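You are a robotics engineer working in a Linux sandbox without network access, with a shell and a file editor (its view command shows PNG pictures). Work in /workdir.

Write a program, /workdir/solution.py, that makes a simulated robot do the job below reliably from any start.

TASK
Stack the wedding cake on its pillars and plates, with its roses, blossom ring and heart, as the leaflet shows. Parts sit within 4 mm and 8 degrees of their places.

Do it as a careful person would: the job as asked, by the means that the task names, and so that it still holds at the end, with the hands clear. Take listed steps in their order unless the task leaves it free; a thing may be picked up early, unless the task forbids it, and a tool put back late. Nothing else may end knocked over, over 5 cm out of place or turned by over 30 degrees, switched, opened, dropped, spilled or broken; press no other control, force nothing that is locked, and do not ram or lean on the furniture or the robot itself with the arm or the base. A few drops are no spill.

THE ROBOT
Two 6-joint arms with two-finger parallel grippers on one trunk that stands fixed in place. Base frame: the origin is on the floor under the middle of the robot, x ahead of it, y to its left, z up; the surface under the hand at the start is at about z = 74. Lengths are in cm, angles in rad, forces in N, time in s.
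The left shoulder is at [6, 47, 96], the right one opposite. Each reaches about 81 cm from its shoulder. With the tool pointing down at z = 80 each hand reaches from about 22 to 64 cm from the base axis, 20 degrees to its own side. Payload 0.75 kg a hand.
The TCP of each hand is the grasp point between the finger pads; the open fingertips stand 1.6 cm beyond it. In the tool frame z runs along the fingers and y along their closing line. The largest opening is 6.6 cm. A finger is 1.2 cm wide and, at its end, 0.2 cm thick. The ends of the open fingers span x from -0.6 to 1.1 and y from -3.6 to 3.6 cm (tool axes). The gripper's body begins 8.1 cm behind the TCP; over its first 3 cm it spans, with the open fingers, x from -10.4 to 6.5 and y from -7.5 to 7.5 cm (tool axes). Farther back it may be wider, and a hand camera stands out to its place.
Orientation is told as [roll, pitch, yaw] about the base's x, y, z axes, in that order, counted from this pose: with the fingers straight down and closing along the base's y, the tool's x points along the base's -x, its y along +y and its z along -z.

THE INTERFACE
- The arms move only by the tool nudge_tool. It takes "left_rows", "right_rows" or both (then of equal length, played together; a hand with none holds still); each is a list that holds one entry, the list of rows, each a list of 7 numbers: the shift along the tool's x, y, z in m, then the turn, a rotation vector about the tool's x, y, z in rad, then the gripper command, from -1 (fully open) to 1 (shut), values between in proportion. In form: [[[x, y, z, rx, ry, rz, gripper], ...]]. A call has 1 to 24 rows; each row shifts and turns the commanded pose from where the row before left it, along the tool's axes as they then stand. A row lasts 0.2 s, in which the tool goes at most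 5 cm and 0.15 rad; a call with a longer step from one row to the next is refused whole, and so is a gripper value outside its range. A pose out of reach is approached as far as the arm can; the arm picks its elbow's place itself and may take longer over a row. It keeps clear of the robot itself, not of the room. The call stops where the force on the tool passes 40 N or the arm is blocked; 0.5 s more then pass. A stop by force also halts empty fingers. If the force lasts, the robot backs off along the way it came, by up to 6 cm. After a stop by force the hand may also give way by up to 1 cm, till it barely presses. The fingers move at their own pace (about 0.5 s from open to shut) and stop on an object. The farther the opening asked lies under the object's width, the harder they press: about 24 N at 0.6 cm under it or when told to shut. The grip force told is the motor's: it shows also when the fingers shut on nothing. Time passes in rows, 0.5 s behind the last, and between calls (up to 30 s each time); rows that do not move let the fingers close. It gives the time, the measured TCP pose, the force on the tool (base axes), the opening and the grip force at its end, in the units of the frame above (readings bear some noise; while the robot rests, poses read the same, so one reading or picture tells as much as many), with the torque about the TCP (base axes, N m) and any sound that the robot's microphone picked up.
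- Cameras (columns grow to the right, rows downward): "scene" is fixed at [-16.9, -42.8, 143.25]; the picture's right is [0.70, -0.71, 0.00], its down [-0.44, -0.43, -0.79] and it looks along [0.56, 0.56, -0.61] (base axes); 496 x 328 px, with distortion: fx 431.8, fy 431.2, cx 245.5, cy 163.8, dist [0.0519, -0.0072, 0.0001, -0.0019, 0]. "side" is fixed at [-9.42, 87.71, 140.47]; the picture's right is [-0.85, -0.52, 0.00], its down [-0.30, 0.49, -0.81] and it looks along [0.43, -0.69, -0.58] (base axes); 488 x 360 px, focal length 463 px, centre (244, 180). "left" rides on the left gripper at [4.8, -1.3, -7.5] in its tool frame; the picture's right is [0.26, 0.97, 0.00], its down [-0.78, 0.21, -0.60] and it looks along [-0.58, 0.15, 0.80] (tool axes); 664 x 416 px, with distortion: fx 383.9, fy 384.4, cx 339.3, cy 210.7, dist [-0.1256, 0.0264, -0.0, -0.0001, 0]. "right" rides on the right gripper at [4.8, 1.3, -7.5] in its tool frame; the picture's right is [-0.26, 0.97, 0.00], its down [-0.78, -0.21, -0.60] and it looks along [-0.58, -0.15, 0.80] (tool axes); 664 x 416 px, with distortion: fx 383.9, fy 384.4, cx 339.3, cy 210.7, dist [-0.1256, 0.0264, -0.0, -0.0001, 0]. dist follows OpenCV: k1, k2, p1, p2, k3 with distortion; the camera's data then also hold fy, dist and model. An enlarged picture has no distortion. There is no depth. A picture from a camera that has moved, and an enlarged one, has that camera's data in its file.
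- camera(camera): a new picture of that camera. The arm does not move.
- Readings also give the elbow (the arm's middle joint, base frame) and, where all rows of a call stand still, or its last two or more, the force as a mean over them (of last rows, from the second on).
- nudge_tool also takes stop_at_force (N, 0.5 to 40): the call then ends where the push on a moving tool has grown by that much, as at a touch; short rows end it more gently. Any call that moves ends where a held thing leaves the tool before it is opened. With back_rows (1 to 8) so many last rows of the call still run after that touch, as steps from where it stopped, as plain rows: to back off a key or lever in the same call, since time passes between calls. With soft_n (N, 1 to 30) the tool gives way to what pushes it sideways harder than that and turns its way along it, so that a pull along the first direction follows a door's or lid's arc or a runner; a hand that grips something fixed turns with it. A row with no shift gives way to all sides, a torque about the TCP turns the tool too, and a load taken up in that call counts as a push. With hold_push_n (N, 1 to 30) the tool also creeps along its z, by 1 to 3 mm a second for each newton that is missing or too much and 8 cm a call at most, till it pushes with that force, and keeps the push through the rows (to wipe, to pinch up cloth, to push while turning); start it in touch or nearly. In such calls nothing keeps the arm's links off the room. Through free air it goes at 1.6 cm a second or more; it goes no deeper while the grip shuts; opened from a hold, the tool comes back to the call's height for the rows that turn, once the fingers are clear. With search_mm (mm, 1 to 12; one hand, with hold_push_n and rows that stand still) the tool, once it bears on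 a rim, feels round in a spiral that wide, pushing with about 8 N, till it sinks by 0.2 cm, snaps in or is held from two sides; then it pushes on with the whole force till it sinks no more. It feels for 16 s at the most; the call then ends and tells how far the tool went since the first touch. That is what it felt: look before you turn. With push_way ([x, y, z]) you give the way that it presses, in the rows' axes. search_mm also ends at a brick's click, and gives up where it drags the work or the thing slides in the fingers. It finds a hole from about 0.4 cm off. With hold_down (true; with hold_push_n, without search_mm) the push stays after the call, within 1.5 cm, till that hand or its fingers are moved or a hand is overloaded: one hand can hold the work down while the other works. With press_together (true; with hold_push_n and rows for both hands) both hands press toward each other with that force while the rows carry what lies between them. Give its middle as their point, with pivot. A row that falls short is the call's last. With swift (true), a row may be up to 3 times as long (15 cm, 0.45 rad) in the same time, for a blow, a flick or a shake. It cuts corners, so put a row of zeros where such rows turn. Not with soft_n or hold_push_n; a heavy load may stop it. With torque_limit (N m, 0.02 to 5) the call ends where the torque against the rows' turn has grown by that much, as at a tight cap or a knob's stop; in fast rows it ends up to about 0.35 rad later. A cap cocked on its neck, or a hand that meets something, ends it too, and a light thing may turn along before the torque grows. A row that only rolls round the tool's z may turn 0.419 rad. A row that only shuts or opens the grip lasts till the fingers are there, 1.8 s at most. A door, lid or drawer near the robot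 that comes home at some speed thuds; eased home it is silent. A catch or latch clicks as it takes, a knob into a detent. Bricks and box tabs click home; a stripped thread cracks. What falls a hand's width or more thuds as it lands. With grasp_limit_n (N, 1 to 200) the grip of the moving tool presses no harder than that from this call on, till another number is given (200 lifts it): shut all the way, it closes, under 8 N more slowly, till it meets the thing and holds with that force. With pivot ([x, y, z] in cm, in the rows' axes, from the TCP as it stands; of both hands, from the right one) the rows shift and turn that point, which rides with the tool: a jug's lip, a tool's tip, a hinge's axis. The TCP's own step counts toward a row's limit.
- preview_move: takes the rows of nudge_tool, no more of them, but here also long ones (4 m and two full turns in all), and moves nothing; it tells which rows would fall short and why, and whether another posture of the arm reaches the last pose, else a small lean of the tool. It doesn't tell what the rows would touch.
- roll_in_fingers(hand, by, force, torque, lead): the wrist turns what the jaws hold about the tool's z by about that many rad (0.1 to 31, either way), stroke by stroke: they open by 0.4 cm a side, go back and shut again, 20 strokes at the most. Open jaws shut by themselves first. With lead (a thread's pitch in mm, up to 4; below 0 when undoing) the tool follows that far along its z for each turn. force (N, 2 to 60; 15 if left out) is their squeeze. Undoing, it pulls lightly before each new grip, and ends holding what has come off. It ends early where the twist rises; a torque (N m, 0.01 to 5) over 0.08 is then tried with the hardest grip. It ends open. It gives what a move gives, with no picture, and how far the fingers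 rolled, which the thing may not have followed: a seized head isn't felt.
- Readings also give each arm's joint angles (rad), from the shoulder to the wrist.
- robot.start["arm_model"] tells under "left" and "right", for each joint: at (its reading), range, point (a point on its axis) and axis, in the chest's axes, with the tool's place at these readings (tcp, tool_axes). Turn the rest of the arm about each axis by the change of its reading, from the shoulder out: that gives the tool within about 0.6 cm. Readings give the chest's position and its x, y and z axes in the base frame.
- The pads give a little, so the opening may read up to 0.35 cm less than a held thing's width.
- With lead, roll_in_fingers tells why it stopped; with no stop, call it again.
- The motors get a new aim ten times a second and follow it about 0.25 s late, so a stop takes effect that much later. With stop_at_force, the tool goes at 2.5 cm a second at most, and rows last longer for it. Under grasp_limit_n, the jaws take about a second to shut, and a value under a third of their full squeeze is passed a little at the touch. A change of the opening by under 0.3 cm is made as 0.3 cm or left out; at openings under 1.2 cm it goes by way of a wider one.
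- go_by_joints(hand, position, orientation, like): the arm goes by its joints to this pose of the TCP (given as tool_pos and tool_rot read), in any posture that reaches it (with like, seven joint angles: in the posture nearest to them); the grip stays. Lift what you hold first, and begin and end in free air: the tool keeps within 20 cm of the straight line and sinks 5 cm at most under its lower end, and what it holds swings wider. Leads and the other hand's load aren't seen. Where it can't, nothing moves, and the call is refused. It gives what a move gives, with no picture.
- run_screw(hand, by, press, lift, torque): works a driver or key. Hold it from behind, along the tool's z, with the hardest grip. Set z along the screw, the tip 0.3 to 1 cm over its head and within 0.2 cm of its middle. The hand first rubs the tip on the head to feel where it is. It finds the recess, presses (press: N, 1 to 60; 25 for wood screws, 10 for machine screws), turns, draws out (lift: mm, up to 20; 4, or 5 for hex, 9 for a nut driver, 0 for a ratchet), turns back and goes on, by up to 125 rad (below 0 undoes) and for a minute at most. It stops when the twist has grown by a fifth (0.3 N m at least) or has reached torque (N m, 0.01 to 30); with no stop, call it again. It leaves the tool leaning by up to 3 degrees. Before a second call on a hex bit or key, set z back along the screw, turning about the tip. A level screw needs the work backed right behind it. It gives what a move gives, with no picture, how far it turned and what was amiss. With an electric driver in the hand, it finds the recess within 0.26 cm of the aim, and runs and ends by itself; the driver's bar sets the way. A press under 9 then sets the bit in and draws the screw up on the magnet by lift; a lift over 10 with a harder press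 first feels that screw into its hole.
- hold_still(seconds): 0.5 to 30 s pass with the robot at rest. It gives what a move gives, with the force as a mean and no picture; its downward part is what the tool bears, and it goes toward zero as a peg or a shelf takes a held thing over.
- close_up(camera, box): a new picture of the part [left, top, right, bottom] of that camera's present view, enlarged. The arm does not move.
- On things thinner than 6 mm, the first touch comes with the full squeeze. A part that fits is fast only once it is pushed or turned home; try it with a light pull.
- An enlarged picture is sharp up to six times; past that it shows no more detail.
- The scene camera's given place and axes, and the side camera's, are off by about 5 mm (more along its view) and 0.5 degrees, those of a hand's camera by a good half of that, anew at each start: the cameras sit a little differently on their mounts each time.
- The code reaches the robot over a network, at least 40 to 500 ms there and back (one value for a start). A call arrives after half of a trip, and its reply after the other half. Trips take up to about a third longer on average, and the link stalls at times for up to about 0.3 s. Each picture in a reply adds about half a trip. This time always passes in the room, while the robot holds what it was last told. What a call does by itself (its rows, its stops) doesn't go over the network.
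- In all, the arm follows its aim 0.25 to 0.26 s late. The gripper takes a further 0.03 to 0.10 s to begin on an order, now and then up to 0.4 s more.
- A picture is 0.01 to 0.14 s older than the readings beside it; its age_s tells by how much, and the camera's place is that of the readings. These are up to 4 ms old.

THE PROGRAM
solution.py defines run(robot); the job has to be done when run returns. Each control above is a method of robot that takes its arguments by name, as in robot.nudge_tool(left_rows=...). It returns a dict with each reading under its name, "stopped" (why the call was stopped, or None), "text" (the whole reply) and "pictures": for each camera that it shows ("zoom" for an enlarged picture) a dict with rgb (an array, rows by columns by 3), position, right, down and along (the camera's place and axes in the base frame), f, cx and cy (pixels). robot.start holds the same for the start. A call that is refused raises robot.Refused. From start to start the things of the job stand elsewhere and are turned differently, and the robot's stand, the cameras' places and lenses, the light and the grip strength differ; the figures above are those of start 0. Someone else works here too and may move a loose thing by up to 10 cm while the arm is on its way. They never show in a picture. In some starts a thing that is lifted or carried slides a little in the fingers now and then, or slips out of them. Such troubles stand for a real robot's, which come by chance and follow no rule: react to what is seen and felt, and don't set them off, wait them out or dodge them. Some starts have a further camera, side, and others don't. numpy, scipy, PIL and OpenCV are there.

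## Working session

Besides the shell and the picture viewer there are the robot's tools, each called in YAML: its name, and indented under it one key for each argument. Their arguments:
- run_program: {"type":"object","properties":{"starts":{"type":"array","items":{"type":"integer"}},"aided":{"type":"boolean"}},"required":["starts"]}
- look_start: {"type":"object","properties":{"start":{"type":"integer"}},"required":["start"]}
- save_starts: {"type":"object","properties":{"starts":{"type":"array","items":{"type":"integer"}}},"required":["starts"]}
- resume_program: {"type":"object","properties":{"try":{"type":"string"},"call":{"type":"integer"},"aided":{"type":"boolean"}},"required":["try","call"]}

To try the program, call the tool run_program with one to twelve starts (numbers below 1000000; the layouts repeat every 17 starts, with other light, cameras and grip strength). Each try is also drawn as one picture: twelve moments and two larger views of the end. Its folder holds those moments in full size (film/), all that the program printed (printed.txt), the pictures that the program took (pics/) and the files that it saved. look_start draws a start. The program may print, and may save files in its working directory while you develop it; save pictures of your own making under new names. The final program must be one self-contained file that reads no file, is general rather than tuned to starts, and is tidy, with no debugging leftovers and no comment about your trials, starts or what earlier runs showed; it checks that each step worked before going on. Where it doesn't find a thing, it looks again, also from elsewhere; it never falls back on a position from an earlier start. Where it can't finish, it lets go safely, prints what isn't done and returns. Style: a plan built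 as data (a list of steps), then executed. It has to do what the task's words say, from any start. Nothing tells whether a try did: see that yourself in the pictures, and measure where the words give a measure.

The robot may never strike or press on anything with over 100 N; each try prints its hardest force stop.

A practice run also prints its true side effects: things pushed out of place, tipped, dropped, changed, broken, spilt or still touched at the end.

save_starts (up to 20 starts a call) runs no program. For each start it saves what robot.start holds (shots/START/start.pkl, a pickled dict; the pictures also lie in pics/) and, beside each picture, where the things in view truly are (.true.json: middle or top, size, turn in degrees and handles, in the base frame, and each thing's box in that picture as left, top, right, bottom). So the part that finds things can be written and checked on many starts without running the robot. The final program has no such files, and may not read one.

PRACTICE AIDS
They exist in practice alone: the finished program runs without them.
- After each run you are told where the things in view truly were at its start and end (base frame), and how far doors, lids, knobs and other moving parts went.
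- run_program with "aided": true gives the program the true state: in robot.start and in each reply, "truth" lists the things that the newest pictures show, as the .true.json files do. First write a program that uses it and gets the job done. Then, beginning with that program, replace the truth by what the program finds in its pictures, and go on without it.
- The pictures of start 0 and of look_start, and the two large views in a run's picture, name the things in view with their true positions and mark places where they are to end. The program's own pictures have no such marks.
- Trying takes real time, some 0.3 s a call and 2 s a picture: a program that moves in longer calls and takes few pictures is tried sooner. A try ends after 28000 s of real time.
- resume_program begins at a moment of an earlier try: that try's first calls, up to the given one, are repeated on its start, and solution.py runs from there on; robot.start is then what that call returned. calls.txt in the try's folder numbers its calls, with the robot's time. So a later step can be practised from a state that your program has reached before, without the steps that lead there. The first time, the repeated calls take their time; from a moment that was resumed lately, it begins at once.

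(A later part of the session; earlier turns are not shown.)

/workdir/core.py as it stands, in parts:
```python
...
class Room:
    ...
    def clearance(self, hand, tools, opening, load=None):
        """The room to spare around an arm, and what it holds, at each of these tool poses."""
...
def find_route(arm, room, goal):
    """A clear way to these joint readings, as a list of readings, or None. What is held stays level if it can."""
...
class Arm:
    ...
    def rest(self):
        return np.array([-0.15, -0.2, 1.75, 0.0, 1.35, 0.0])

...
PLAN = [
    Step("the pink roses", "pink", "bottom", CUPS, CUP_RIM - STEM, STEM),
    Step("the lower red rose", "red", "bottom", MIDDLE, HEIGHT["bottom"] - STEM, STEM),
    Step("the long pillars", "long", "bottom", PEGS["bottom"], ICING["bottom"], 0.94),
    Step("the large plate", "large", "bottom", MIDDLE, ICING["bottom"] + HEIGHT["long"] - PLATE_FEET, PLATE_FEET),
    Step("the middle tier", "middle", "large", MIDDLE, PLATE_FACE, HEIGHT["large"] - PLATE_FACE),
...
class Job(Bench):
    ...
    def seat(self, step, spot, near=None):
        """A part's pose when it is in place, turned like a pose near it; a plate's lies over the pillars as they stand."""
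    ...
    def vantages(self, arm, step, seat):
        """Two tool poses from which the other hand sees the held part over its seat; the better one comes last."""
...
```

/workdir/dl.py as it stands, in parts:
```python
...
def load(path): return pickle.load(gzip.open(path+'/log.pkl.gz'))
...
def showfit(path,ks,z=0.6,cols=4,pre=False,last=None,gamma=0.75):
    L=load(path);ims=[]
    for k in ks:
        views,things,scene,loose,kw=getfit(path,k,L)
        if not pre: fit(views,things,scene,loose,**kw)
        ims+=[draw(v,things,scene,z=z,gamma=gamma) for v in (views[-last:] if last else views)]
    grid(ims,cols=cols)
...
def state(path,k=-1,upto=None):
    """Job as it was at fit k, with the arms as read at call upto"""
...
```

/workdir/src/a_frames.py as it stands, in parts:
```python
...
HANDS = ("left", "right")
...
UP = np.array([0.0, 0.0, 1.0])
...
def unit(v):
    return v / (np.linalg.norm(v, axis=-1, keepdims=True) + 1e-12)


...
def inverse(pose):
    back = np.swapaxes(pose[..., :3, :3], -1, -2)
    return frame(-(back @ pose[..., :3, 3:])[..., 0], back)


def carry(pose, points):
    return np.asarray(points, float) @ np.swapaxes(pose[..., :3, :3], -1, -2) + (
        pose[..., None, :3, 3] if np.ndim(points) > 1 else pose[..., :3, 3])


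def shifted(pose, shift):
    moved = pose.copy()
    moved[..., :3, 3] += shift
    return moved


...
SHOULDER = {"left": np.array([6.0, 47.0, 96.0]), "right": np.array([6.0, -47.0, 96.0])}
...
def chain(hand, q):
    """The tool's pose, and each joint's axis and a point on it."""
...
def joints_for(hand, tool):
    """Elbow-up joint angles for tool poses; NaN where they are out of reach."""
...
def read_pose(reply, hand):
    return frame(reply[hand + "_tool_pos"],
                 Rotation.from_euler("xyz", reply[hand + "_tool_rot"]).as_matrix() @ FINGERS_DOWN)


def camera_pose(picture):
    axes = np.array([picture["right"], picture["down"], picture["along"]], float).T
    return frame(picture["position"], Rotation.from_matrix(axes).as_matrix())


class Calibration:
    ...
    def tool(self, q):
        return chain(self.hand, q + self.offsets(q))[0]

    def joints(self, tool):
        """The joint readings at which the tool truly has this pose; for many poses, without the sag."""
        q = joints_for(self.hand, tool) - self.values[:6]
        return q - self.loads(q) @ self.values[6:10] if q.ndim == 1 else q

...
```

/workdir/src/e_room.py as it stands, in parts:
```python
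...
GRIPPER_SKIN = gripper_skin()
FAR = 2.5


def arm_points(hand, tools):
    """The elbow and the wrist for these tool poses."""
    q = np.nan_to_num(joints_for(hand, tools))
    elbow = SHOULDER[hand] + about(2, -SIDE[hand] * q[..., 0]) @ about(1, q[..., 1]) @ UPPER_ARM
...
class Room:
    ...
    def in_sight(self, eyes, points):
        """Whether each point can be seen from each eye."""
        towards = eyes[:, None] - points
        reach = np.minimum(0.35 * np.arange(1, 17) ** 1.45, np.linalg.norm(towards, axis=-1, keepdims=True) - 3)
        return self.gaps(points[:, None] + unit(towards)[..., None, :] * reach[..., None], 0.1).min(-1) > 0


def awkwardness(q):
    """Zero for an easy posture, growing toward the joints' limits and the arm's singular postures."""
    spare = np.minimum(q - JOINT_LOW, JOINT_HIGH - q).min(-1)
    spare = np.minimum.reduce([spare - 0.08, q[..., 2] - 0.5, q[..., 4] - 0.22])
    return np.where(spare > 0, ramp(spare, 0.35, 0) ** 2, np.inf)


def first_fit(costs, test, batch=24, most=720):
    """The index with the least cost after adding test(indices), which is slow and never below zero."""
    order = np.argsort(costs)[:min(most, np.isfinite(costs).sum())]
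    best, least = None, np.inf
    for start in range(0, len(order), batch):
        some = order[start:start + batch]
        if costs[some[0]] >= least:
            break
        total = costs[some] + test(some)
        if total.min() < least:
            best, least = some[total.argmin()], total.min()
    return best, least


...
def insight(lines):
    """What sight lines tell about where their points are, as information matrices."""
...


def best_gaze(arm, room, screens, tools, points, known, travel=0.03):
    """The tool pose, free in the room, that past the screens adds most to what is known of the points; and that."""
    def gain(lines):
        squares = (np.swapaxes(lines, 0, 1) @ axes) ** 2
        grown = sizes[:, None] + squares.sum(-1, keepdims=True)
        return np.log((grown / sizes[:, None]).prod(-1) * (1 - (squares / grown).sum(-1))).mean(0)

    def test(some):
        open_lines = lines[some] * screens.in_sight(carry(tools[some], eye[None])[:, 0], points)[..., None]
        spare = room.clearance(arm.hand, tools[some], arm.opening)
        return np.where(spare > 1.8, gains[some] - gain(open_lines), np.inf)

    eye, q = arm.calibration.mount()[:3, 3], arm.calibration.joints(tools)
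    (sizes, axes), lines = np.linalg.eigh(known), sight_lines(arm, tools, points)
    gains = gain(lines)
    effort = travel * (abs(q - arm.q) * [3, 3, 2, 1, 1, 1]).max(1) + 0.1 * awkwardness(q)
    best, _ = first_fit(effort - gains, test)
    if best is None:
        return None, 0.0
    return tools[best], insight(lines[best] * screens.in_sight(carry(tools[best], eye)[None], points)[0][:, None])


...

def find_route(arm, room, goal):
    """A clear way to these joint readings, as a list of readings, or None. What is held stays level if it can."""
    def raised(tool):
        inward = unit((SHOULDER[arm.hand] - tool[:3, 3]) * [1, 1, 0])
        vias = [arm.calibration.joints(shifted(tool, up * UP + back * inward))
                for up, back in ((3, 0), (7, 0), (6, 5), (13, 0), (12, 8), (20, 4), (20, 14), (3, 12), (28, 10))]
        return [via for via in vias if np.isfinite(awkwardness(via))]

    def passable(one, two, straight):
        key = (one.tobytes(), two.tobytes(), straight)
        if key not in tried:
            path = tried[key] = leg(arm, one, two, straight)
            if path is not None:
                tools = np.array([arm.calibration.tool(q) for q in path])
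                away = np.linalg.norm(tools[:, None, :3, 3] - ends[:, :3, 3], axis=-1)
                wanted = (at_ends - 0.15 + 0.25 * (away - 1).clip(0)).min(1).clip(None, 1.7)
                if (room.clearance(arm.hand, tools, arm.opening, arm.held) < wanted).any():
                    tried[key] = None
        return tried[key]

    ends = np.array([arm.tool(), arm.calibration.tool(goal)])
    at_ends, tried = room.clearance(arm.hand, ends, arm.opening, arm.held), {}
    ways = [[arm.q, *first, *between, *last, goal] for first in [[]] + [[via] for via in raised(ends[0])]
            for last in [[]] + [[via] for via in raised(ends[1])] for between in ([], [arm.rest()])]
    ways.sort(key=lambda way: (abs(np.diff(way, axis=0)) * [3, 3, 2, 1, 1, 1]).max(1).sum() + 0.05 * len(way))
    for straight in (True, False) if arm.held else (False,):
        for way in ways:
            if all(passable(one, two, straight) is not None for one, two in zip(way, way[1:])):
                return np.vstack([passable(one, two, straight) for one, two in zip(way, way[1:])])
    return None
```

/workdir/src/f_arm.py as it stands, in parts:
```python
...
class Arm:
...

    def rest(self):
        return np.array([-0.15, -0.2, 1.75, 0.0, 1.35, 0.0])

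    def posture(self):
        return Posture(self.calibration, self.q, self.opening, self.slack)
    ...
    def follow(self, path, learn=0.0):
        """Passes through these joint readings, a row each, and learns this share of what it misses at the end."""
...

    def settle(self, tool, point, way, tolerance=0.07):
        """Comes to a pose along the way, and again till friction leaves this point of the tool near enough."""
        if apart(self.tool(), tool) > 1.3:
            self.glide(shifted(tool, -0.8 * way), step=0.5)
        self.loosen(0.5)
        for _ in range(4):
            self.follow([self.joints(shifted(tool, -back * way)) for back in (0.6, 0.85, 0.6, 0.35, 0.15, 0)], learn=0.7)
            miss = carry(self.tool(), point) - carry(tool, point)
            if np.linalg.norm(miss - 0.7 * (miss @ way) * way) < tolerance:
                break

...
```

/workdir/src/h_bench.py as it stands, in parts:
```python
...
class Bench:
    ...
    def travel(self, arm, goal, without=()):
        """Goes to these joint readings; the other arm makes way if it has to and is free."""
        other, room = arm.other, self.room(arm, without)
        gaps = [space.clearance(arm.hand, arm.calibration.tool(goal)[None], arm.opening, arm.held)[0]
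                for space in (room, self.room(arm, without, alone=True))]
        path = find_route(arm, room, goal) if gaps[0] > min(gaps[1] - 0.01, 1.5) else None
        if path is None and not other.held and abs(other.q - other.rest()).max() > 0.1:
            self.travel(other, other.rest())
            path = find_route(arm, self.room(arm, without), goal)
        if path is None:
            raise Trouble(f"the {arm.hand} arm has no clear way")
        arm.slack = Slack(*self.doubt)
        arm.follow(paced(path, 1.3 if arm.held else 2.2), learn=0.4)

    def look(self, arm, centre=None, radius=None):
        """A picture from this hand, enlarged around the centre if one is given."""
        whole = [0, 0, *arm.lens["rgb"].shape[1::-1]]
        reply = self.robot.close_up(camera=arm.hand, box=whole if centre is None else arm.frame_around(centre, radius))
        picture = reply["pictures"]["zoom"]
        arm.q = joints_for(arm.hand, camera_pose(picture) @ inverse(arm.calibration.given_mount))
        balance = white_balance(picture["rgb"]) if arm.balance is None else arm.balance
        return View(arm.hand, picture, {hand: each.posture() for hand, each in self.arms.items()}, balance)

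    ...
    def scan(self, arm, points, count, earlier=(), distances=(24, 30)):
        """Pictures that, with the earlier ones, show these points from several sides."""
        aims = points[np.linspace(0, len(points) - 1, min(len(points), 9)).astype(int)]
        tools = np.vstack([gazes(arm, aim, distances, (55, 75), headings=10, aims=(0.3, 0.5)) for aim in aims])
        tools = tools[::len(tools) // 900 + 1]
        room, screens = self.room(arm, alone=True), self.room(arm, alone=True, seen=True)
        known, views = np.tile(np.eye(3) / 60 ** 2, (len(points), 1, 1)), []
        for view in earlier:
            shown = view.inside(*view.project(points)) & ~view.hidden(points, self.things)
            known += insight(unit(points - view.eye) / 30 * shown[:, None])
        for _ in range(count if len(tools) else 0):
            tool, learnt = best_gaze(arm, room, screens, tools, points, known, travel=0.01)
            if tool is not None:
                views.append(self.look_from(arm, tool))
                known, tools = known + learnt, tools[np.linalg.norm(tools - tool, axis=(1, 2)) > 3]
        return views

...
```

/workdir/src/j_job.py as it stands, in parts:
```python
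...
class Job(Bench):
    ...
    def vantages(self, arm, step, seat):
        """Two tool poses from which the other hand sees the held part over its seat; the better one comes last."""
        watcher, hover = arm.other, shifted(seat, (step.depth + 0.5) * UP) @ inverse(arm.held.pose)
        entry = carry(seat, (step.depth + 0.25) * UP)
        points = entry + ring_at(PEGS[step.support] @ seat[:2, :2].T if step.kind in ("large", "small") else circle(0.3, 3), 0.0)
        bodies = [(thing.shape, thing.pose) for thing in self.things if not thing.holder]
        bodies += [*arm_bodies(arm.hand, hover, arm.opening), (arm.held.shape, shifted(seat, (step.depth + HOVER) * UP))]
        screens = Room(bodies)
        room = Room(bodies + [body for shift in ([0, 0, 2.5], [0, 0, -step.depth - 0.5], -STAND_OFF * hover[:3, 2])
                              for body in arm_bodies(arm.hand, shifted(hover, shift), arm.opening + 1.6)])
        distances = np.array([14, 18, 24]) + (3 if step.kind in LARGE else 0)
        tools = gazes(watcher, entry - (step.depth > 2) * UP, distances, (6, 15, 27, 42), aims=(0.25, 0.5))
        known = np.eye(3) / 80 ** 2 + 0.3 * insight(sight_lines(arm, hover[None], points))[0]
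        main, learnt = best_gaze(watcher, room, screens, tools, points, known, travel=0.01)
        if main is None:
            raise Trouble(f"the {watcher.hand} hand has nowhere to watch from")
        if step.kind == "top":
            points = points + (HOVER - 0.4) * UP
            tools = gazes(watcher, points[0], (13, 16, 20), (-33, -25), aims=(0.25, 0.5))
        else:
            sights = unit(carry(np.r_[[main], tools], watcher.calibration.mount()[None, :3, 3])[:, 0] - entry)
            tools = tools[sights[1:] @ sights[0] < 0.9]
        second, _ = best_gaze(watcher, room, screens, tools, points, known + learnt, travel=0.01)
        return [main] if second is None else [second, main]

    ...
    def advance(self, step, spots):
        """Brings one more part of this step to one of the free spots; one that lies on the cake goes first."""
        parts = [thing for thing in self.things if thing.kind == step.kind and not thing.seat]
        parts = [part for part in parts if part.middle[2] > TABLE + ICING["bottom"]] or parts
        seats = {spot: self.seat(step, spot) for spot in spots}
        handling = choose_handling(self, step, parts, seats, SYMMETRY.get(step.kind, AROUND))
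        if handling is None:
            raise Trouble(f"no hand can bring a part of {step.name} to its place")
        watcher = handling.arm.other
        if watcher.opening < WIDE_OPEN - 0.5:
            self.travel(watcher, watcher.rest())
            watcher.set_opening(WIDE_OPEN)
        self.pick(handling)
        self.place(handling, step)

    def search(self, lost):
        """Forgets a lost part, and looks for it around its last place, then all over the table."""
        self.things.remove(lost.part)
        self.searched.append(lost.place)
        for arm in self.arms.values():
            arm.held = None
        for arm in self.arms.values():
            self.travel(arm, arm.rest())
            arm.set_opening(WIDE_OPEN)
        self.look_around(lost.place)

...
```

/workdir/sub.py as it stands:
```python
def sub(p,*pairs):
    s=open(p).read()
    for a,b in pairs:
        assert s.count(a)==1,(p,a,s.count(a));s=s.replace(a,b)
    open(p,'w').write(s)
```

```bash
cd /workdir; cat > t25.py <<'E'
from dl import *
np.set_printoptions(precision=3,suppress=True,linewidth=200)
for path in sys.argv[1:]:
  L=load(path)[0];S=L[0][2]
  print(L[1][2]['pictures'],L[1][2]['right_tool_pos'],L[1][2]['right_tool_rot'],L[1][2]['right_joint angles'],L[1][2]['chest position'],L[1][2]['chest axes'])
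  for h in HANDS:
    X=[];Y=[];Z=[];last=None
    for i,(n,k,r) in enumerate(L):
      if n=='close_up':
        if k['camera']!=h: continue
        T=read_pose(last,h);q=np.array(last[h+'_joint angles'])[[0,1,3,4,5,6]];F=chain(h,q)[0];C=camera_pose(r['pictures']['zoom'])
        X.append(T);Y.append(F);Z.append(C)
      else: last=r
    X,Y,Z=map(np.array,(X,Y,Z))
    def reg(name,d,A):
        c,*_=np.linalg.lstsq(A,d,rcond=None);print(path,h,name,'rms',(d-A@c).std(0)*10,'coef',c)
    def fitmount(name,P,Q):
        # Q = P + R m + b
        A=np.concatenate([np.c_[p[:3,:3],np.eye(3)] for p in P]);d=np.concatenate([q[:3,3]-p[:3,3] for p,q in zip(P,Q)])
        c,*_=np.linalg.lstsq(A,d,rcond=None);print(path,h,name,'tool-frame',c[:3],'base',c[3:],'rms mm',(d-A@c).reshape(-1,3).std(0)*10)
    fitmount('read->cam',X,Z);fitmount('fk->cam',Y,Z);fitmount('fk->read',Y,X)
E
python t25.py runs/018_start5 runs/016_start0
```

```text
{} [33.4, -11.71, 103.35] [-0.009, 0.007, 0.0] [0.909, 0.312, 0.0, 1.237, 0.002, 1.602, 0.908] [-0.01, 0.0, 96.0] [[1.0, 0.0, 0.0], [0.0, 1.0, 0.0], [0.0, 0.0, 1.0]]
runs/018_start5 left read->cam tool-frame [ 4.818 -1.275 -7.458] base [-0.004  0.02  -0.075] rms mm [0.195 0.161 0.154]
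runs/018_start5 left fk->cam tool-frame [ 4.812 -1.276 -7.452] base [-0.006  0.018 -0.074] rms mm [0.256 0.268 0.325]
runs/018_start5 left fk->read tool-frame [-0.014  0.002 -0.   ] base [-0.003 -0.003 -0.003] rms mm [0.285 0.264 0.354]
runs/018_start5 right read->cam tool-frame [ 4.824  1.276 -7.464] base [-0.052 -0.071 -0.208] rms mm [0.162 0.169 0.213]
runs/018_start5 right fk->cam tool-frame [ 4.825  1.277 -7.474] base [-0.044 -0.062 -0.226] rms mm [0.297 0.19  0.417]
runs/018_start5 right fk->read tool-frame [-0.005 -0.003 -0.019] base [ 0.011  0.01  -0.024] rms mm [0.322 0.232 0.405]
{} [34.55, -7.79, 101.69] [-0.012, 0.004, 0.002] [0.942, 0.466, 0.0, 1.054, -0.003, 1.634, 0.939] [0.02, 0.01, 95.99] [[1.0, 0.0, 0.0], [0.0, 1.0, 0.0], [0.0, 0.0, 1.0]]
runs/016_start0 left read->cam tool-frame [ 4.821 -1.277 -7.464] base [-0.013 -0.012 -0.073] rms mm [0.154 0.165 0.22 ]
runs/016_start0 left fk->cam tool-frame [ 4.821 -1.284 -7.451] base [-0.014 -0.016 -0.068] rms mm [0.245 0.238 0.332]
runs/016_start0 left fk->read tool-frame [-0.006 -0.003  0.009] base [-0.002 -0.003  0.005] rms mm [0.269 0.255 0.331]
runs/016_start0 right read->cam tool-frame [ 4.824  1.279 -7.467] base [ 0.094  0.013 -0.216] rms mm [0.155 0.158 0.193]
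runs/016_start0 right fk->cam tool-frame [ 4.822  1.283 -7.456] base [ 0.087  0.02  -0.212] rms mm [0.313 0.238 0.429]
runs/016_start0 right fk->read tool-frame [-0.007  0.     0.006] base [-0.007  0.008  0.003] rms mm [0.357 0.254 0.461]
```

```bash
cd /workdir; python -c "
from dl import *
showfit('runs/018_start5',[61,62],z=0.9,cols=3)
"
```

```text
(no output)
```

View /workdir/view/a.png

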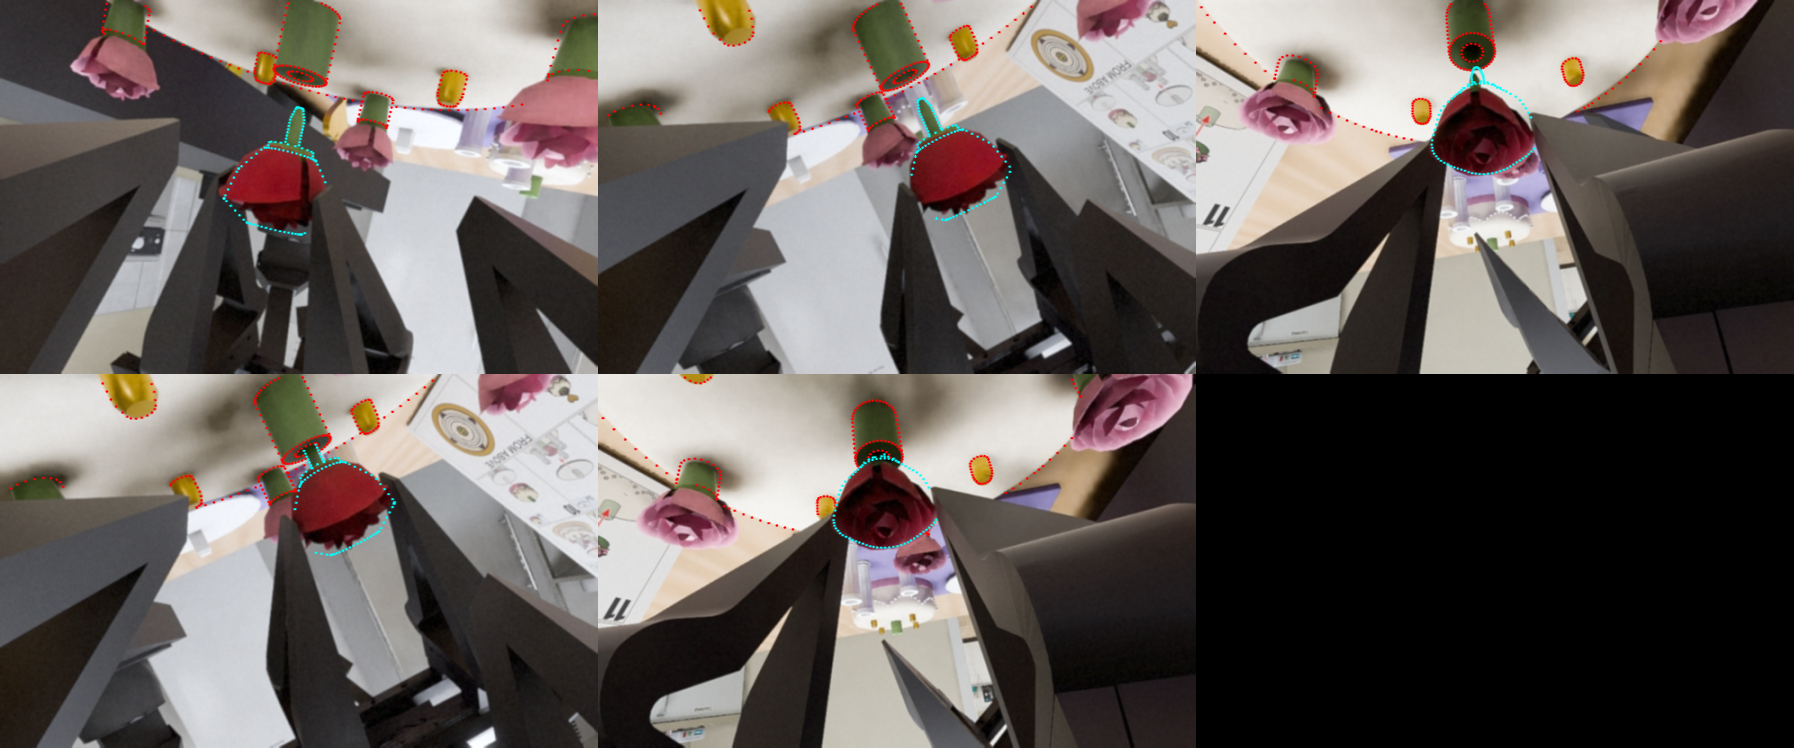

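```bash
cd /workdir; cat t17.py; python t17.py runs/018_start5 324 350 | cut -c1-220; for s in 4 7; do echo == $s; grep -v "fit#" runs/018_start$s/notes.txt | tail -52 | head -42| cut -c1-140; done
```

```text
from dl import *
L=load(sys.argv[1])[0];a,b=int(sys.argv[2]),int(sys.argv[3]);cmd={};last={}
f=lambda v:' '.join('%5.2f'%x for x in v)
for i,(n,k,r) in enumerate(L):
    if n=='start':
        for h in HANDS: cmd[h]=read_pose(r,h)
    if n=='close_up' and a<=i<b and len(sys.argv)>4:
        h=k['camera'];m=inverse(read_pose(L[0][2],h))@camera_pose(L[0][2]['pictures'][h]);q=joints_for(h,camera_pose(r['pictures']['zoom'])@inverse(m));print(i,h[0],'pic dq',f(np.degrees(q-last[h])))
    if n!='nudge_tool': continue
    for h in HANDS:
        q=joints_for(h,read_pose(r,h))
        if h+'_rows' in k:
            c0=joints_for(h,cmd[h])
            for row in k[h+'_rows'][0]: cmd[h]=cmd[h]@frame(np.array(row[:3])*100,Rotation.from_rotvec(row[3:6]).as_matrix())
            c=joints_for(h,cmd[h])
            if a<=i<b: print(i,h[0],len(k[h+'_rows'][0]),'dc',f(np.degrees(c-c0)),'| dq',f(np.degrees(q-last[h])),'| lag',f(np.degrees(c-q)),'|',f(10*(chain(h,q)[0]-chain(h,last[h])[0])[:3,3]))
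        last[h]=q
324 r 8 dc  0.00 -0.42  2.80  0.92 -2.26 -1.14 | dq -0.04 -0.97  2.80  1.11 -2.21 -1.36 | lag -0.19  0.26  0.42  0.74  0.03 -0.56 | -1.80 -3.60 -3.80
325 r 8 dc  0.33  0.07 -0.25 -0.10  0.18  0.21 | dq  0.04 -0.03 -0.43 -0.05  0.51  0.12 | lag  0.10  0.35  0.60  0.69 -0.31 -0.48 | -0.60  0.80  2.40
326 r 8 dc  0.10  0.08  0.05 -0.07 -0.18  0.12 | dq  0.31  0.22 -0.39 -0.35  0.11  0.57 | lag -0.11  0.21  1.04  0.97 -0.59 -0.92 | -2.00  2.00 -0.30
327 r 8 dc -0.33 -0.07  0.33  0.17 -0.25 -0.27 | dq -0.17  0.00  0.88  0.19 -0.99 -0.56 | lag -0.27  0.14  0.49  0.95  0.14 -0.63 |  1.80 -2.00 -4.40
330 r 8 dc  0.30  0.34 -1.21 -0.81  1.24  1.01 | dq  0.05  0.16 -1.30 -0.98  1.71  1.17 | lag -0.03  0.32  0.58  1.13 -0.33 -0.79 | -0.20  0.20  3.60
331 r 8 dc  0.10  0.10 -0.02  0.14 -0.20 -0.08 | dq  0.15  0.09 -0.29  0.30 -0.06  0.00 | lag -0.08  0.33  0.85  0.97 -0.47 -0.87 | -1.30  2.30  1.30
332 r 8 dc -0.21  0.04  0.18 -0.07 -0.16 -0.08 | dq -0.19  0.03  0.40  0.00 -0.34 -0.19 | lag -0.10  0.35  0.63  0.90 -0.29 -0.76 |  1.80 -1.80 -2.50
333 r 8 dc  0.24  0.02 -0.10 -0.07  0.08  0.06 | dq  0.14  0.06 -0.02 -0.24 -0.18  0.08 | lag  0.00  0.31  0.55  1.06 -0.03 -0.79 | -0.50  0.70 -0.50
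336 r 8 dc -0.18  0.17 -0.55 -0.23  0.74  0.43 | dq  0.02  0.13 -0.95 -0.20  1.64  0.57 | lag -0.19  0.34  0.96  1.03 -0.93 -0.92 | -1.80 -0.10  2.50
337 r 8 dc -0.03  0.02  0.26  0.00 -0.57 -0.10 | dq -0.01 -0.00  0.49 -0.14 -1.03 -0.01 | lag -0.20  0.37  0.73  1.17 -0.47 -1.02 |  1.80 -0.00 -2.00
340 r 8 dc -0.01 -0.17  0.39  0.15 -0.45 -0.07 | dq -0.03  0.05  0.60  0.46 -0.95 -0.34 | lag -0.19  0.14  0.52  0.86  0.04 -0.75 |  0.40  0.10 -2.80
341 r 8 dc  0.32 -0.15 -0.17 -0.19  0.40  0.16 | dq  0.19 -0.09 -0.53 -0.25  0.90  0.22 | lag -0.06  0.09  0.88  0.92 -0.46 -0.80 | -2.40  0.90  3.10
342 r 8 dc -0.20 -0.09  0.20 -0.01 -0.23  0.01 | dq -0.01 -0.05  0.92  0.04 -0.76 -0.19 | lag -0.26  0.06  0.16  0.87  0.08 -0.60 | -0.20 -1.90 -4.40
343 r 8 dc -0.08 -0.05 -0.44 -0.04  0.31  0.14 | dq -0.06 -0.01 -1.30 -0.41  0.75  0.61 | lag -0.28  0.02  1.01  1.24 -0.36 -1.07 |  2.50  2.60  7.30
346 r 10 dc  0.00  1.03  1.72  0.81 -2.68 -1.20 | dq -0.10  0.69  1.38  0.86 -2.07 -1.01 | lag -0.18  0.37  1.35  1.19 -0.97 -1.26 |  0.90 -1.30 -13.10
349 r 9 dc  0.00 -4.89 -1.82 -1.22  3.75  1.88 | dq  0.00 -2.30 -0.57 -1.23  2.75  1.77 | lag -0.18 -2.22  0.11  1.19  0.03 -1.15 | -1.70 -2.30 24.20
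== 4
305   NOT LINED UP
313   regain 0.70 slid [-0.02  0.03  0.06] [ 0.52 -0.28  1.31]
316      settle 3 [0.02 0.55 0.62]
318    observe 0.65 [-0.19 -1.99 15.23  0.12  0.03  0.  ]
319      settle 1 [0.42 0.41 1.04]
321    observe 0.65 [-0.15 -1.95 15.13 -0.19 -0.15 -0.  ]
325      settle 4 [-1.54 -0.54 -2.57]
327    observe 0.69 [-1.95 -2.9  11.55 -0.37  0.14  0.  ]
330      settle 3 [0.3  0.6  0.16]
332    observe 0.67 [-0.22 -2.12 14.82  0.11  0.24 -0.  ]
336      settle 4 [1.   0.22 1.17]
338    observe 0.67 [ 0.42 -2.17 15.18  0.01 -0.08 -0.  ]
338   NOT LINED UP
346   regain 0.72 slid [-0.31 -0.05  0.53] [ 0.    0.51 -0.03]
350      settle 4 [-1.6  -0.47 -3.4 ]
352    observe 0.76 [-2.33 -2.48 10.83 -0.02  0.09 -0.  ]
356      settle 4 [-0.6   0.14  1.58]
358    observe 0.74 [-1.1  -2.32 15.65 -0.19  0.   -0.  ]
361      settle 3 [ 0.04 -0.19 -1.8 ]
363    observe 0.75 [-0.61 -2.42 12.67 -0.17 -0.08 -0.  ]
367      settle 4 [-0.29 -0.69 -1.06]
369    observe 0.73 [-0.97 -3.06 13.11 -0.14  0.05 -0.  ]
370      settle 1 [0.4  0.02 1.32]
372    observe 0.73 [-0.06 -2.69 15.35 -0.09 -0.08 -0.  ]
372   NOT LINED UP
380   regain 0.75 slid [-0.22 -0.09  0.35] [-0.52  0.14 -0.96]
381      glide [ 0.12  0.28  1.07  0.06 -0.19 -0.01]
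385      settle 5 [-0.49 -0.5   0.24]
387    observe 0.75 [-1.15 -2.97 14.29 -0.14  0.32 -0.  ]
389      settle 2 [ 0.17 -0.53 -0.13]
391    observe 0.74 [-0.44 -2.69 13.67 -0.29 -0.14  0.  ]
394      settle 3 [0.49 0.33 1.12]
396    observe 0.75 [ 0.2  -2.17 15.51 -0.14 -0.02 -0.  ]
400      settle 4 [ 0.38 -0.43 -2.09]
402    observe 0.74 [-0.21 -3.04 12.06 -0.07 -0.15 -0.  ]
406      settle 4 [ 0.99 -1.12 -1.95]
408    observe 0.75 [ 0.49 -3.21 12.4  -0.37 -0.2  -0.  ]
408   NOT LINED UP
408 EXC Traceback (most recent call last):
  File "solution.py", line 2039, in run
    for st in PLAN[:NSTEPS]: J.perform(st);dump(J)
                             ~~~~~~~~~^^^^
== 7
484      glide [-0.23  0.01 -0.9  -0.03  0.14  0.02]
485   shut 3.17
486      glide [-0.43  0.43  0.68  0.11 -0.07  0.13]
493   regain 0.63 slid [-2.01  0.56  1.59] [0.27 1.93 1.35]
496      settle 3 [-0.09 -0.55 -0.92]
498    observe 0.57 [ 0.04 -0.29 16.03 -0.76  0.48  0.  ]
499      glide [ 0.54 -0.73 -0.3  -0.04  0.16  0.05]
501   regain 0.41 slid [ 1.39 -0.03  0.94] [ -0.68 -14.33   0.61]
501    observe 0.41 [ -4.46  -3.6    0.23 -10.78  10.71   0.  ]
502      glide [ 0.94  1.07  1.64 -0.08  0.05  0.3 ]
502   JAM
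510   regain 0.55 slid [-0.92 -0.46 -1.16] [-1.11 12.46 -2.44]
511      glide [-0.39 -0.12  0.45 -0.18  0.31  0.03]
512      settle 2 [-0.46  0.5   0.39]
514    observe 0.57 [-0.47  0.72 16.78  0.44 -0.08 -0.  ]
515      glide [-1.05  0.19 -0.4   0.02  0.21 -0.15]
517   regain 0.37 slid [-0.06 -0.26  0.66] [-0.05 11.37  0.  ]
517    observe 0.37 [ 4.08  3.73  0.65  7.7  -8.85 -0.  ]
518      glide [-0.64  0.06 -0.12 -0.06  0.17 -0.08]
518   JAM
526   regain 0.66 slid [-0.09  0.66 -0.31] [  0.31 -11.01  -0.42]
527      glide [-1.05  0.22  0.37  0.3  -0.46  0.33]
528      settle 2 [ 0.2  -0.18  0.77]
530    observe 0.60 [-0.38 -0.33 17.54 -0.22  0.58 -0.  ]
531      glide [-0.63 -0.05 -0.65 -0.11  0.05  0.09]
533   regain 0.37 slid [1.32 0.2  1.59] [ 0.53 -9.33 -0.09]
533    observe 0.37 [-3.3  -2.72 -0.56 -5.75  8.14 -0.  ]
534      glide [ 0.3  -0.04  2.01 -0.12  0.02  0.09]
534   JAM
542   regain 0.65 slid [-1.45 -0.21 -1.67] [0.62 9.29 2.43]
543      glide [-2.04  1.03 -0.24 -0.33  0.27 -0.36]
547      settle 5 [0.35 0.43 1.48]
549    observe 0.60 [ 0.38  0.84 17.82  0.43 -0.04  0.  ]
550      glide [ 0.61 -0.56 -1.35  0.05  0.25 -0.02]
552   regain 0.39 slid [0.8  0.07 0.51] [-1.59 12.65  2.58]
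552    observe 0.39 [  5.33   3.82   1.29   6.21 -11.6   -0.  ]
553      glide [ 0.29 -0.84  0.02 -0.03  0.27 -0.07]
553   JAM
553 EXC Traceback (most recent call last):
  File "solution.py", line 2039, in run
    for st in PLAN[:NSTEPS]: J.perform(st);dump(J)
                             ~~~~~~~~~^^^^
```

```bash
cd /workdir; for s in 4 5 7 10; do echo == $s; grep -E "PICK|LOST|FOUND|CHECK|SURVEY|STOP|JAM|NOT" runs/018_start$s/notes.txt | cut -c1-170; done; cat runs/018_start7/printed.txt | tail -30 | cut -c1-400
```

```text
== 4
65 SURVEY missing []
65 PICK pink left [29.1  34.61 74.74] lean 0 tilt 30  spot 0 gap 1.6 cost 0.0
94   CHECK True 0.37 [ 0.36  0.84 -0.62 -1.93 -0.04  0.  ]
96 PICK pink right [31.46 -4.82 74.7 ] lean 0 tilt 30  spot 3 gap 1.6 cost 0.0
136   CHECK True 0.37 [ 0.36 -0.16 -0.13  0.12  0.06  0.  ]
138 PICK pink left [35.21 36.58 74.81] lean 1 tilt 30  spot 1 gap 1.6 cost 0.0
167   CHECK True 0.34 [ 1.18 -0.84 -0.7  -4.05 -1.78  0.  ]
170 PICK pink right [ 29.35 -11.66  74.88] lean 0 tilt 42  spot 2 gap 1.6 cost 0.0
202   CHECK True 0.45 [ 0.29  0.19 -0.41 -0.16 -0.23  0.  ]
202 PICK red right [24.53 -5.99 74.83] lean 0 tilt 30  spot 0 gap 1.6 cost -1.9
233   CHECK True 0.24 [ 0.22  0.24 -0.41 -1.43  0.28 -0.  ]
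235 PICK long left [40.48 26.53 74.85] lean 0 tilt 30  spot 0 gap 1.6 cost 0.0
263   CHECK True 0.67 [ 0.35 -0.81  0.91  0.65 -0.06 -0.  ]
266 PICK long right [33.7  -9.66 74.84] lean 1 tilt 30  spot 3 gap 1.6 cost 0.0
305   NOT LINED UP
338   NOT LINED UP
372   NOT LINED UP
408   NOT LINED UP
== 5
65 SURVEY missing []
65 PICK pink left [31.17 28.38 74.78] lean 0 tilt 30  spot 0 gap 1.6 cost 0.0
94   CHECK True 0.44 [-0.11 -0.63 -0.07  0.51  0.65  0.  ]
96 PICK pink right [ 30.5  -12.22  74.83] lean 0 tilt 30  spot 2 gap 1.6 cost 0.0
147   JAM
174   CHECK True 0.41 [ 0.51 -0.21 -0.15  0.01 -0.51 -0.  ]
174 PICK pink right [30.53 -6.92 74.85] lean 0 tilt 30  spot 3 gap 1.6 cost 0.0
200   CHECK True 0.36 [-0.14 -0.31 -0.09  0.59  0.79  0.  ]
202 PICK pink left [32.48 33.63 74.86] lean 54 tilt 30  spot 1 gap 1.6 cost 0.0
237   CHECK True 0.41 [-0.49  0.1   0.23 -0.21 -0.2  -0.  ]
239 PICK red right [24.85 -6.79 74.77] lean 0 tilt 30  spot 0 gap 1.6 cost -2.0
278   NOT LINED UP
312   NOT LINED UP
350   JAM
394   JAM
== 7
81 SURVEY missing []
81 PICK pink right [40.49 -9.08 74.72] lean 0 tilt 30  spot 0 gap 1.6 cost 0.0
111   CHECK True 0.43 [ 0.25  0.53 -0.61  5.05 -2.31 -0.  ]
113 PICK pink left [30.15 26.71 74.95] lean 0 tilt 30  spot 1 gap 1.6 cost 0.0
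143   CHECK True 0.51 [ 0.09 -0.79  0.02  0.77 -0.49 -0.  ]
145 PICK pink right [ 30.46 -16.41  74.81] lean 0 tilt 30  spot 2 gap 1.6 cost 0.0
185   CHECK True 0.35 [-0.13  0.26 -0.29  0.15 -0.69 -0.  ]
187 PICK pink left [35.73 31.17 74.71] lean 0 tilt 30  spot 3 gap 1.6 cost 0.0
225   CHECK True 0.50 [-0.25 -0.72 -0.35  0.59 -0.19  0.  ]
227 PICK red right [ 25.   -11.34  74.82] lean 0 tilt 30  spot 0 gap 1.6 cost -1.9
271   CHECK True 0.31 [-0.58  0.38 -0.25 -0.96  1.18  0.  ]
273 PICK long left [43.09 21.57 74.83] lean 0 tilt 30  spot 0 gap 1.6 cost 0.0
305   CHECK True 0.73 [ 1.86 -0.88  0.25 -0.06 -0.1   0.  ]
305 PICK long left [40.42 29.82 74.87] lean 1 tilt 30  spot 1 gap 1.6 cost 0.0
337   CHECK True 0.74 [ 0.22  0.02 -0.   -0.27 -0.25 -0.  ]
340 PICK long right [45.11 -9.38 74.85] lean 0 tilt 30  spot 2 gap 1.6 cost 0.0
373   CHECK True 0.71 [ 0.29 -0.23 -0.46 -0.03 -0.29  0.  ]
373 PICK long right [ 40.73 -16.41  74.86] lean 0 tilt 30  spot 3 gap 1.6 cost 0.0
410   CHECK True 0.78 [-0.96 -0.04  0.11 -0.67  0.89  0.  ]
410 PICK large right [ 28.11 -27.16  74.87] lean 0 tilt 15  spot 0 gap 1.6 cost 0.1
440   CHECK True 0.73 [ 0.26  0.72  0.97 -0.52 -0.35 -0.55]
442 PICK middle left [41.14 45.21 74.85] lean 7 tilt 15  spot 0 gap 1.6 cost 0.2
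476   CHECK True 0.75 [ 0.13  0.21  0.56  0.11 -0.41 -0.73]
476 PICK red left [25.91 20.09 74.82] lean 1 tilt 30  spot 0 gap 1.6 cost 0.0
502   JAM
518   JAM
534   JAM
553   JAM
== 10
64 SURVEY missing []
64 PICK pink left [35.42 22.82 74.9 ] lean 1 tilt 30  spot 0 gap 1.6 cost 0.0
92   CHECK True 0.39 [ 0.34 -0.42 -0.22  0.4  -0.12 -0.  ]
92 PICK pink left [35.49 28.01 74.83] lean 0 tilt 30  spot 1 gap 1.6 cost 0.0
120   CHECK True 0.40 [-0.14 -0.13 -0.18 -0.66 -0.13 -0.  ]
122 PICK pink right [ 35.98 -10.93  74.9 ] lean 0 tilt 30  spot 2 gap 1.6 cost 0.0
150   CHECK True 0.27 [ 0.2   0.27 -0.15 -0.49  0.74  0.  ]
150 PICK pink right [ 35.06 -15.98  75.09] lean 56 tilt 66  spot 3 gap 1.6 cost 0.3
192   CHECK True 0.45 [-0.01 -0.11 -0.04  0.59  0.14  0.  ]
192 PICK red right [ 30.41 -10.93  74.86] lean 0 tilt 30  spot 0 gap 1.6 cost -2.0
226   JAM
263   JAM
Traceback (most recent call last):
  File "solution.py", line 2039, in run
    for st in PLAN[:NSTEPS]: J.perform(st);dump(J)
                             ~~~~~~~~~^^^^
  File "solution.py", line 1978, in perform
    self.advance(step, self.free_spots(step))
    ~~~~~~~~~~~~^^^^^^^^^^^^^^^^^^^^^^^^^^^^^
  File "solution.py", line 1957, in advance
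    self.place(handling, step)
    ~~~~~~~~~~^^^^^^^^^^^^^^^^
  File "solution.py", line 1942, in place
    raise Trouble(f"a part of {step.name} would not go into its seat")
<run_path>.Trouble: a part of the upper red rose would not go into its seat

stacked 11 664 s cpu 79 MB 323 pics 186 calls 553 t 1203.8
```

```bash
cd /workdir; tail -32 runs/018_start10/notes.txt | cut -c1-170
```

```text
256    observe 0.58 [-0.86 -1.5  18.4  -0.23  0.85  0.  ]
257      settle 1 [-0.05  0.55 -0.07]
259    fit#47 3 bot 0.63/81 red 0.56/21 moved [ 0.34  0.15 -0.3  -0.21  1.   -0.13] slack [ 0.65  0.17 -0.08 -0.02 -0.4  -0.02]
259    observe 0.56 [-1.14 -0.52 16.85 -0.97  0.1   0.  ]
260      glide [-0.64  0.06 -1.97 -0.23  0.21  0.09]
262    fit#48 2 bot 0.54/44 red 0.30/6 moved [ 1.74 -0.29  1.48 -0.46 -0.46  0.31] slack [ 0.54 -0.02  0.3   0.15 -0.18 -0.19]
262    fit#49 2 bot 0.54/44 red 0.28/6 moved [ 3.24 -0.5   0.57 -0.21  4.94  0.23] slack [ 0.53 -0.08  0.37  0.14 -0.16 -0.19]
262    fit#50 2 bot 0.53/43 red 0.37/9 moved [-1.17  0.06  0.14  1.74 -0.35 -0.89] slack [ 0.55 -0.07  0.36  0.14 -0.15 -0.19]
262   regain 0.37 slid [-2.06 -2.96  4.26] [  2.15 -16.85  -1.07]
262    observe 0.37 [ 2.47 10.34  0.88 16.36 -1.65 -0.  ]
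263      glide [ 1.02 -0.59  2.62 -0.01 -0.1  -0.18]
263   JAM
267 EXC Traceback (most recent call last):
  File "solution.py", line 2039, in run
    for st in PLAN[:NSTEPS]: J.perform(st);dump(J)
                             ~~~~~~~~~^^^^
  File "solution.py", line 1978, in perform
    self.advance(step, self.free_spots(step))
    ~~~~~~~~~~~~^^^^^^^^^^^^^^^^^^^^^^^^^^^^^
  File "solution.py", line 1957, in advance
    self.place(handling, step)
    ~~~~~~~~~~^^^^^^^^^^^^^^^^
  File "solution.py", line 1938, in place
    if self.line_up(handling, step, self.bring(handling, step)) and self.lower(handling, step):
                                    ~~~~~~~~~~^^^^^^^^^^^^^^^^
  File "solution.py", line 1885, in bring
    self.travel(watcher, watcher.calibration.joints(tool))
    ~~~~~~~~~~~^^^^^^^^^^^^^^^^^^^^^^^^^^^^^^^^^^^^^^^^^^^
  File "solution.py", line 1449, in travel
    raise Trouble(f"the {arm.hand} arm has no clear way")
<run_path>.Trouble: the left arm has no clear way
```

```bash
cd /workdir; cat > t26.py <<'E'
from dl import *
J=state('runs/018_start10',50,267);L=load('runs/018_start10')[0]
for i in range(260,267): print(i,L[i][0],list(L[i][1])[:1],L[i][2].get('left_tool_pos'),L[i][2].get('right_tool_pos'))
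a=J.arms['right'];w=a.other;st=PLAN[1]
print(np.degrees(w.q),np.degrees(a.q))
room=J.room(w);print('now',room.clearance('left',w.tool()[None],w.opening))
hover=a.tool()
for t in J.vantages(a,st,J.seat(st,0,hover@a.held.pose)):
    q=w.calibration.joints(t);print(t[:3,3],np.degrees(q),room.clearance('left',t[None],w.opening),find_route(w,room,q) is not None)
print('rest',find_route(w,room,w.rest()) is not None)
E
python t26.py
```

```text
260 close_up ['camera'] None None
261 close_up ['camera'] None None
262 nudge_tool ['right_rows'] [39.66, 10.04, 87.48] [40.05, 5.09, 86.98]
263 nudge_tool ['left_rows'] [35.75, 21.48, 100.28] [40.14, 5.17, 87.3]
264 nudge_tool ['left_rows'] [39.96, 52.52, 107.44] [40.19, 5.18, 87.57]
265 nudge_tool ['left_rows'] [39.97, 52.59, 107.47] [40.2, 5.18, 87.6]
266 nudge_tool ['right_rows'] [39.98, 52.57, 107.58] [40.39, 5.44, 87.82]
[ -9.62 -11.41 100.56   0.55  77.73  -0.45] [56.38 54.21 38.75  1.19 72.75 -7.96]
now [2.5]
[31.82  3.96 86.75] [ 79.56  45.05  85.1  -67.48  82.17 128.98] [2.14] False
[41.42 14.56 86.78] [ 21.9   27.76 116.63  99.96  53.97 -96.47] [1.95] True
rest True
```

```bash
cd /workdir; cat > /tmp/e1.py <<'E'
import sys;sys.path.insert(0,'/workdir')
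from sub import sub
sub('src/e_room.py',
('''def find_route(arm, room, goal):
    """A clear way to these joint readings, as a list of readings, or None. What is held stays level if it can."""
    def raised(tool):
        inward = unit((SHOULDER[arm.hand] - tool[:3, 3]) * [1, 1, 0])
        vias = [arm.calibration.joints(shifted(tool, up * UP + back * inward))
                for up, back in ((3, 0), (7, 0), (6, 5), (13, 0), (12, 8), (20, 4), (20, 14), (3, 12), (28, 10))]
        return [via for via in vias if np.isfinite(awkwardness(via))]
''','''def find_route(arm, room, start, goal):
    """A clear way between two postures, as a list of joint readings, or None. What is held stays level if it can."""
    def raised(tool):
        ways = np.array([UP, unit((SHOULDER[arm.hand] - tool[:3, 3]) * [1, 1, 0]), -tool[:3, 2]])
        vias = [arm.calibration.joints(shifted(tool, shift)) for shift in DETOURS @ ways]
        return [via for via in vias if np.isfinite(awkwardness(via))]
'''),
('''    ends = np.array([arm.tool(), arm.calibration.tool(goal)])''','''    ends = np.array([arm.calibration.tool(start), arm.calibration.tool(goal)])'''),
('''[[arm.q, *first, *between, *last, goal] for first''','''[[start, *first, *between, *last, goal] for first'''),
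('''for between in ([], [arm.rest()])]''','''for between in ([], [REST])]'''),
('''FAR = 2.5
''','''FAR = 2.5
REST = np.array([-0.15, -0.2, 1.75, 0.0, 1.35, 0.0])
DETOURS = np.array([  # up, toward the shoulder, back along the fingers
    (3, 0, 0), (7, 0, 0), (6, 5, 0), (13, 0, 0), (12, 8, 0), (20, 4, 0), (20, 14, 0), (3, 12, 0), (28, 10, 0),
    (1, 0, 5), (4, 0, 10)])
'''),
('''def best_gaze(arm, room, screens, tools, points, known, travel=0.03):
    """The tool pose, free in the room, that past the screens adds most to what is known of the points; and that."""''',
'''def best_gaze(arm, room, screens, tools, points, known):
    """The tool pose with a clear way in the room that, past the screens, tells most about the points; and that."""'''),
('''    effort = travel * (abs(q - arm.q) * [3, 3, 2, 1, 1, 1]).max(1) + 0.1 * awkwardness(q)
    best, _ = first_fit(effort - gains, test)
    if best is None:
        return None, 0.0
    return tools[best], insight(lines[best] * screens.in_sight(carry(tools[best], eye)[None], points)[0][:, None])
''','''    costs = 0.01 * (abs(q - arm.q) * [3, 3, 2, 1, 1, 1]).max(1) + 0.1 * awkwardness(q) - gains
    for _ in range(8):
        best = first_fit(costs, test)
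        if best is None:
            break
        if find_route(arm, room, REST, q[best]) is not None:
            shown = screens.in_sight(carry(tools[best], eye)[None], points)[0]
            return tools[best], insight(lines[best] * shown[:, None])
        costs[np.linalg.norm(tools - tools[best], axis=(1, 2)) < 6] = np.inf
    return None, 0.0
'''),
('''    return best, least
''','''    return best
'''))
sub('src/f_arm.py',
('''    def rest(self):
        return np.array([-0.15, -0.2, 1.75, 0.0, 1.35, 0.0])

''',''),
('''point, way, tolerance=0.07):''','''point, way, tolerance=0.06):'''),
('''        for _ in range(4):
            self.follow([self.joints(shifted(tool, -back * way)) for back in (0.6, 0.85, 0.6, 0.35, 0.15, 0)], learn=0.7)
''','''        for attempt in range(6):
            path = [self.joints(shifted(tool, -back * way)) for back in (0.6, 0.85, 0.6, 0.35, 0.15, 0)]
            self.follow(path, learn=1.5 / (2 + attempt))
'''),
('''(miss @ way) * way) < tolerance:''','''(miss @ way) * way) < tolerance + 0.015 * attempt:'''))
sub('src/h_bench.py',
('''find_route(arm, room, goal) if''','''find_route(arm, room, arm.q, goal) if'''),
('''abs(other.q - other.rest()).max() > 0.1:
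            self.travel(other, other.rest())
            path = find_route(arm, self.room(arm, without), goal)''','''abs(other.q - REST).max() > 0.1:
            self.travel(other, REST)
            path = find_route(arm, self.room(arm, without), arm.q, goal)'''),
('''        arm.q = joints_for(arm.hand, camera_pose(picture) @ inverse(arm.calibration.given_mount))
''',''),
('''known, travel=0.01)''','''known)'''))
sub('src/j_job.py',
('''points, known, travel=0.01)''','''points, known)'''),
('''known + learnt, travel=0.01)''','''known + learnt)'''),
('''watcher.rest())''','''REST)'''),('''arm.rest())''','''REST)'''))
E
python /tmp/e1.py; grep -n "without" src/*.py | cut -c1-150; grep -n "rest()" src/*.py; cat t16.py | head -40; ls shots | tr '\n' ' '
```

```text
src/a_frames.py:196:        """The joint readings at which the tool truly has this pose; for many poses, without the sag."""
src/h_bench.py:19:    def room(self, arm, without=(), alone=False, seen=False):
src/h_bench.py:22:        bodies = [(thing.shape, thing.pose) for thing in self.things if not thing.holder and thing not in without]
src/h_bench.py:28:    def travel(self, arm, goal, without=()):
src/h_bench.py:30:        other, room = arm.other, self.room(arm, without)
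src/h_bench.py:32:                for space in (room, self.room(arm, without, alone=True))]
src/h_bench.py:36:            path = find_route(arm, self.room(arm, without), arm.q, goal)
src/i_grasp.py:106:        room, clear = bench.room(arm, alone=True), bench.room(arm, without=parts, alone=True)
src/j_job.py:97:        room = self.room(arm, alone=True, without=[arm.held])
from dl import *
for s in map(int,sys.argv[1:]):
    things,V,T=pickle.load(open(f'/tmp/p{s}.pkl','rb'));B=Bench(Replay(f'runs/013_start{s}'));B.things=things;B.cake=things[0];B.unknown=[];o=[];t0=time.time()
    for h in HANDS: B.arms[h].calibration=V[0].postures[h].calibration
    sup={'bottom':B.cake}
    for st in PLAN:
        seats={k:sup[st.support].pose@frame([*p,st.height]) for k,p in enumerate(st.spots)}
        if st.kind=='heart': seats[0]=seats[0]@standing((0,0,0),np.pi/2)
        while seats:
            parts=[t for t in things if t.kind==st.kind and t.seat is None];H=choose_handling(B,st,parts,seats,SYMMETRY.get(st.kind,24)) or choose_handling(B,st,parts,seats,24)
            if H is None: o.append(f'!!{st.kind}NONE{parts[0].place.round().tolist()}');p=parts[0];k=list(seats)[0]
            else:
                p,k=H.part,H.spot;g=H.grasp;o.append('%s%s%d%s%s:%.1f'%(st.kind[:3],H.arm.hand[0].upper(),round(np.degrees(np.arccos(min(1,-g[2,2])))),'^' if g[2,0]>0.01 else '','n' if H.gap<1 else '',H.cost))
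            p.pose=seats.pop(k);p.seat=1;sup[st.kind]=p
    print(s,B.cake.place[:2].round(),'%.0fs'%(time.time()-t0),' '.join(o))
0 1 10 11 12 13 14 15 16 2 3 4 5 6 7 8 9 
```

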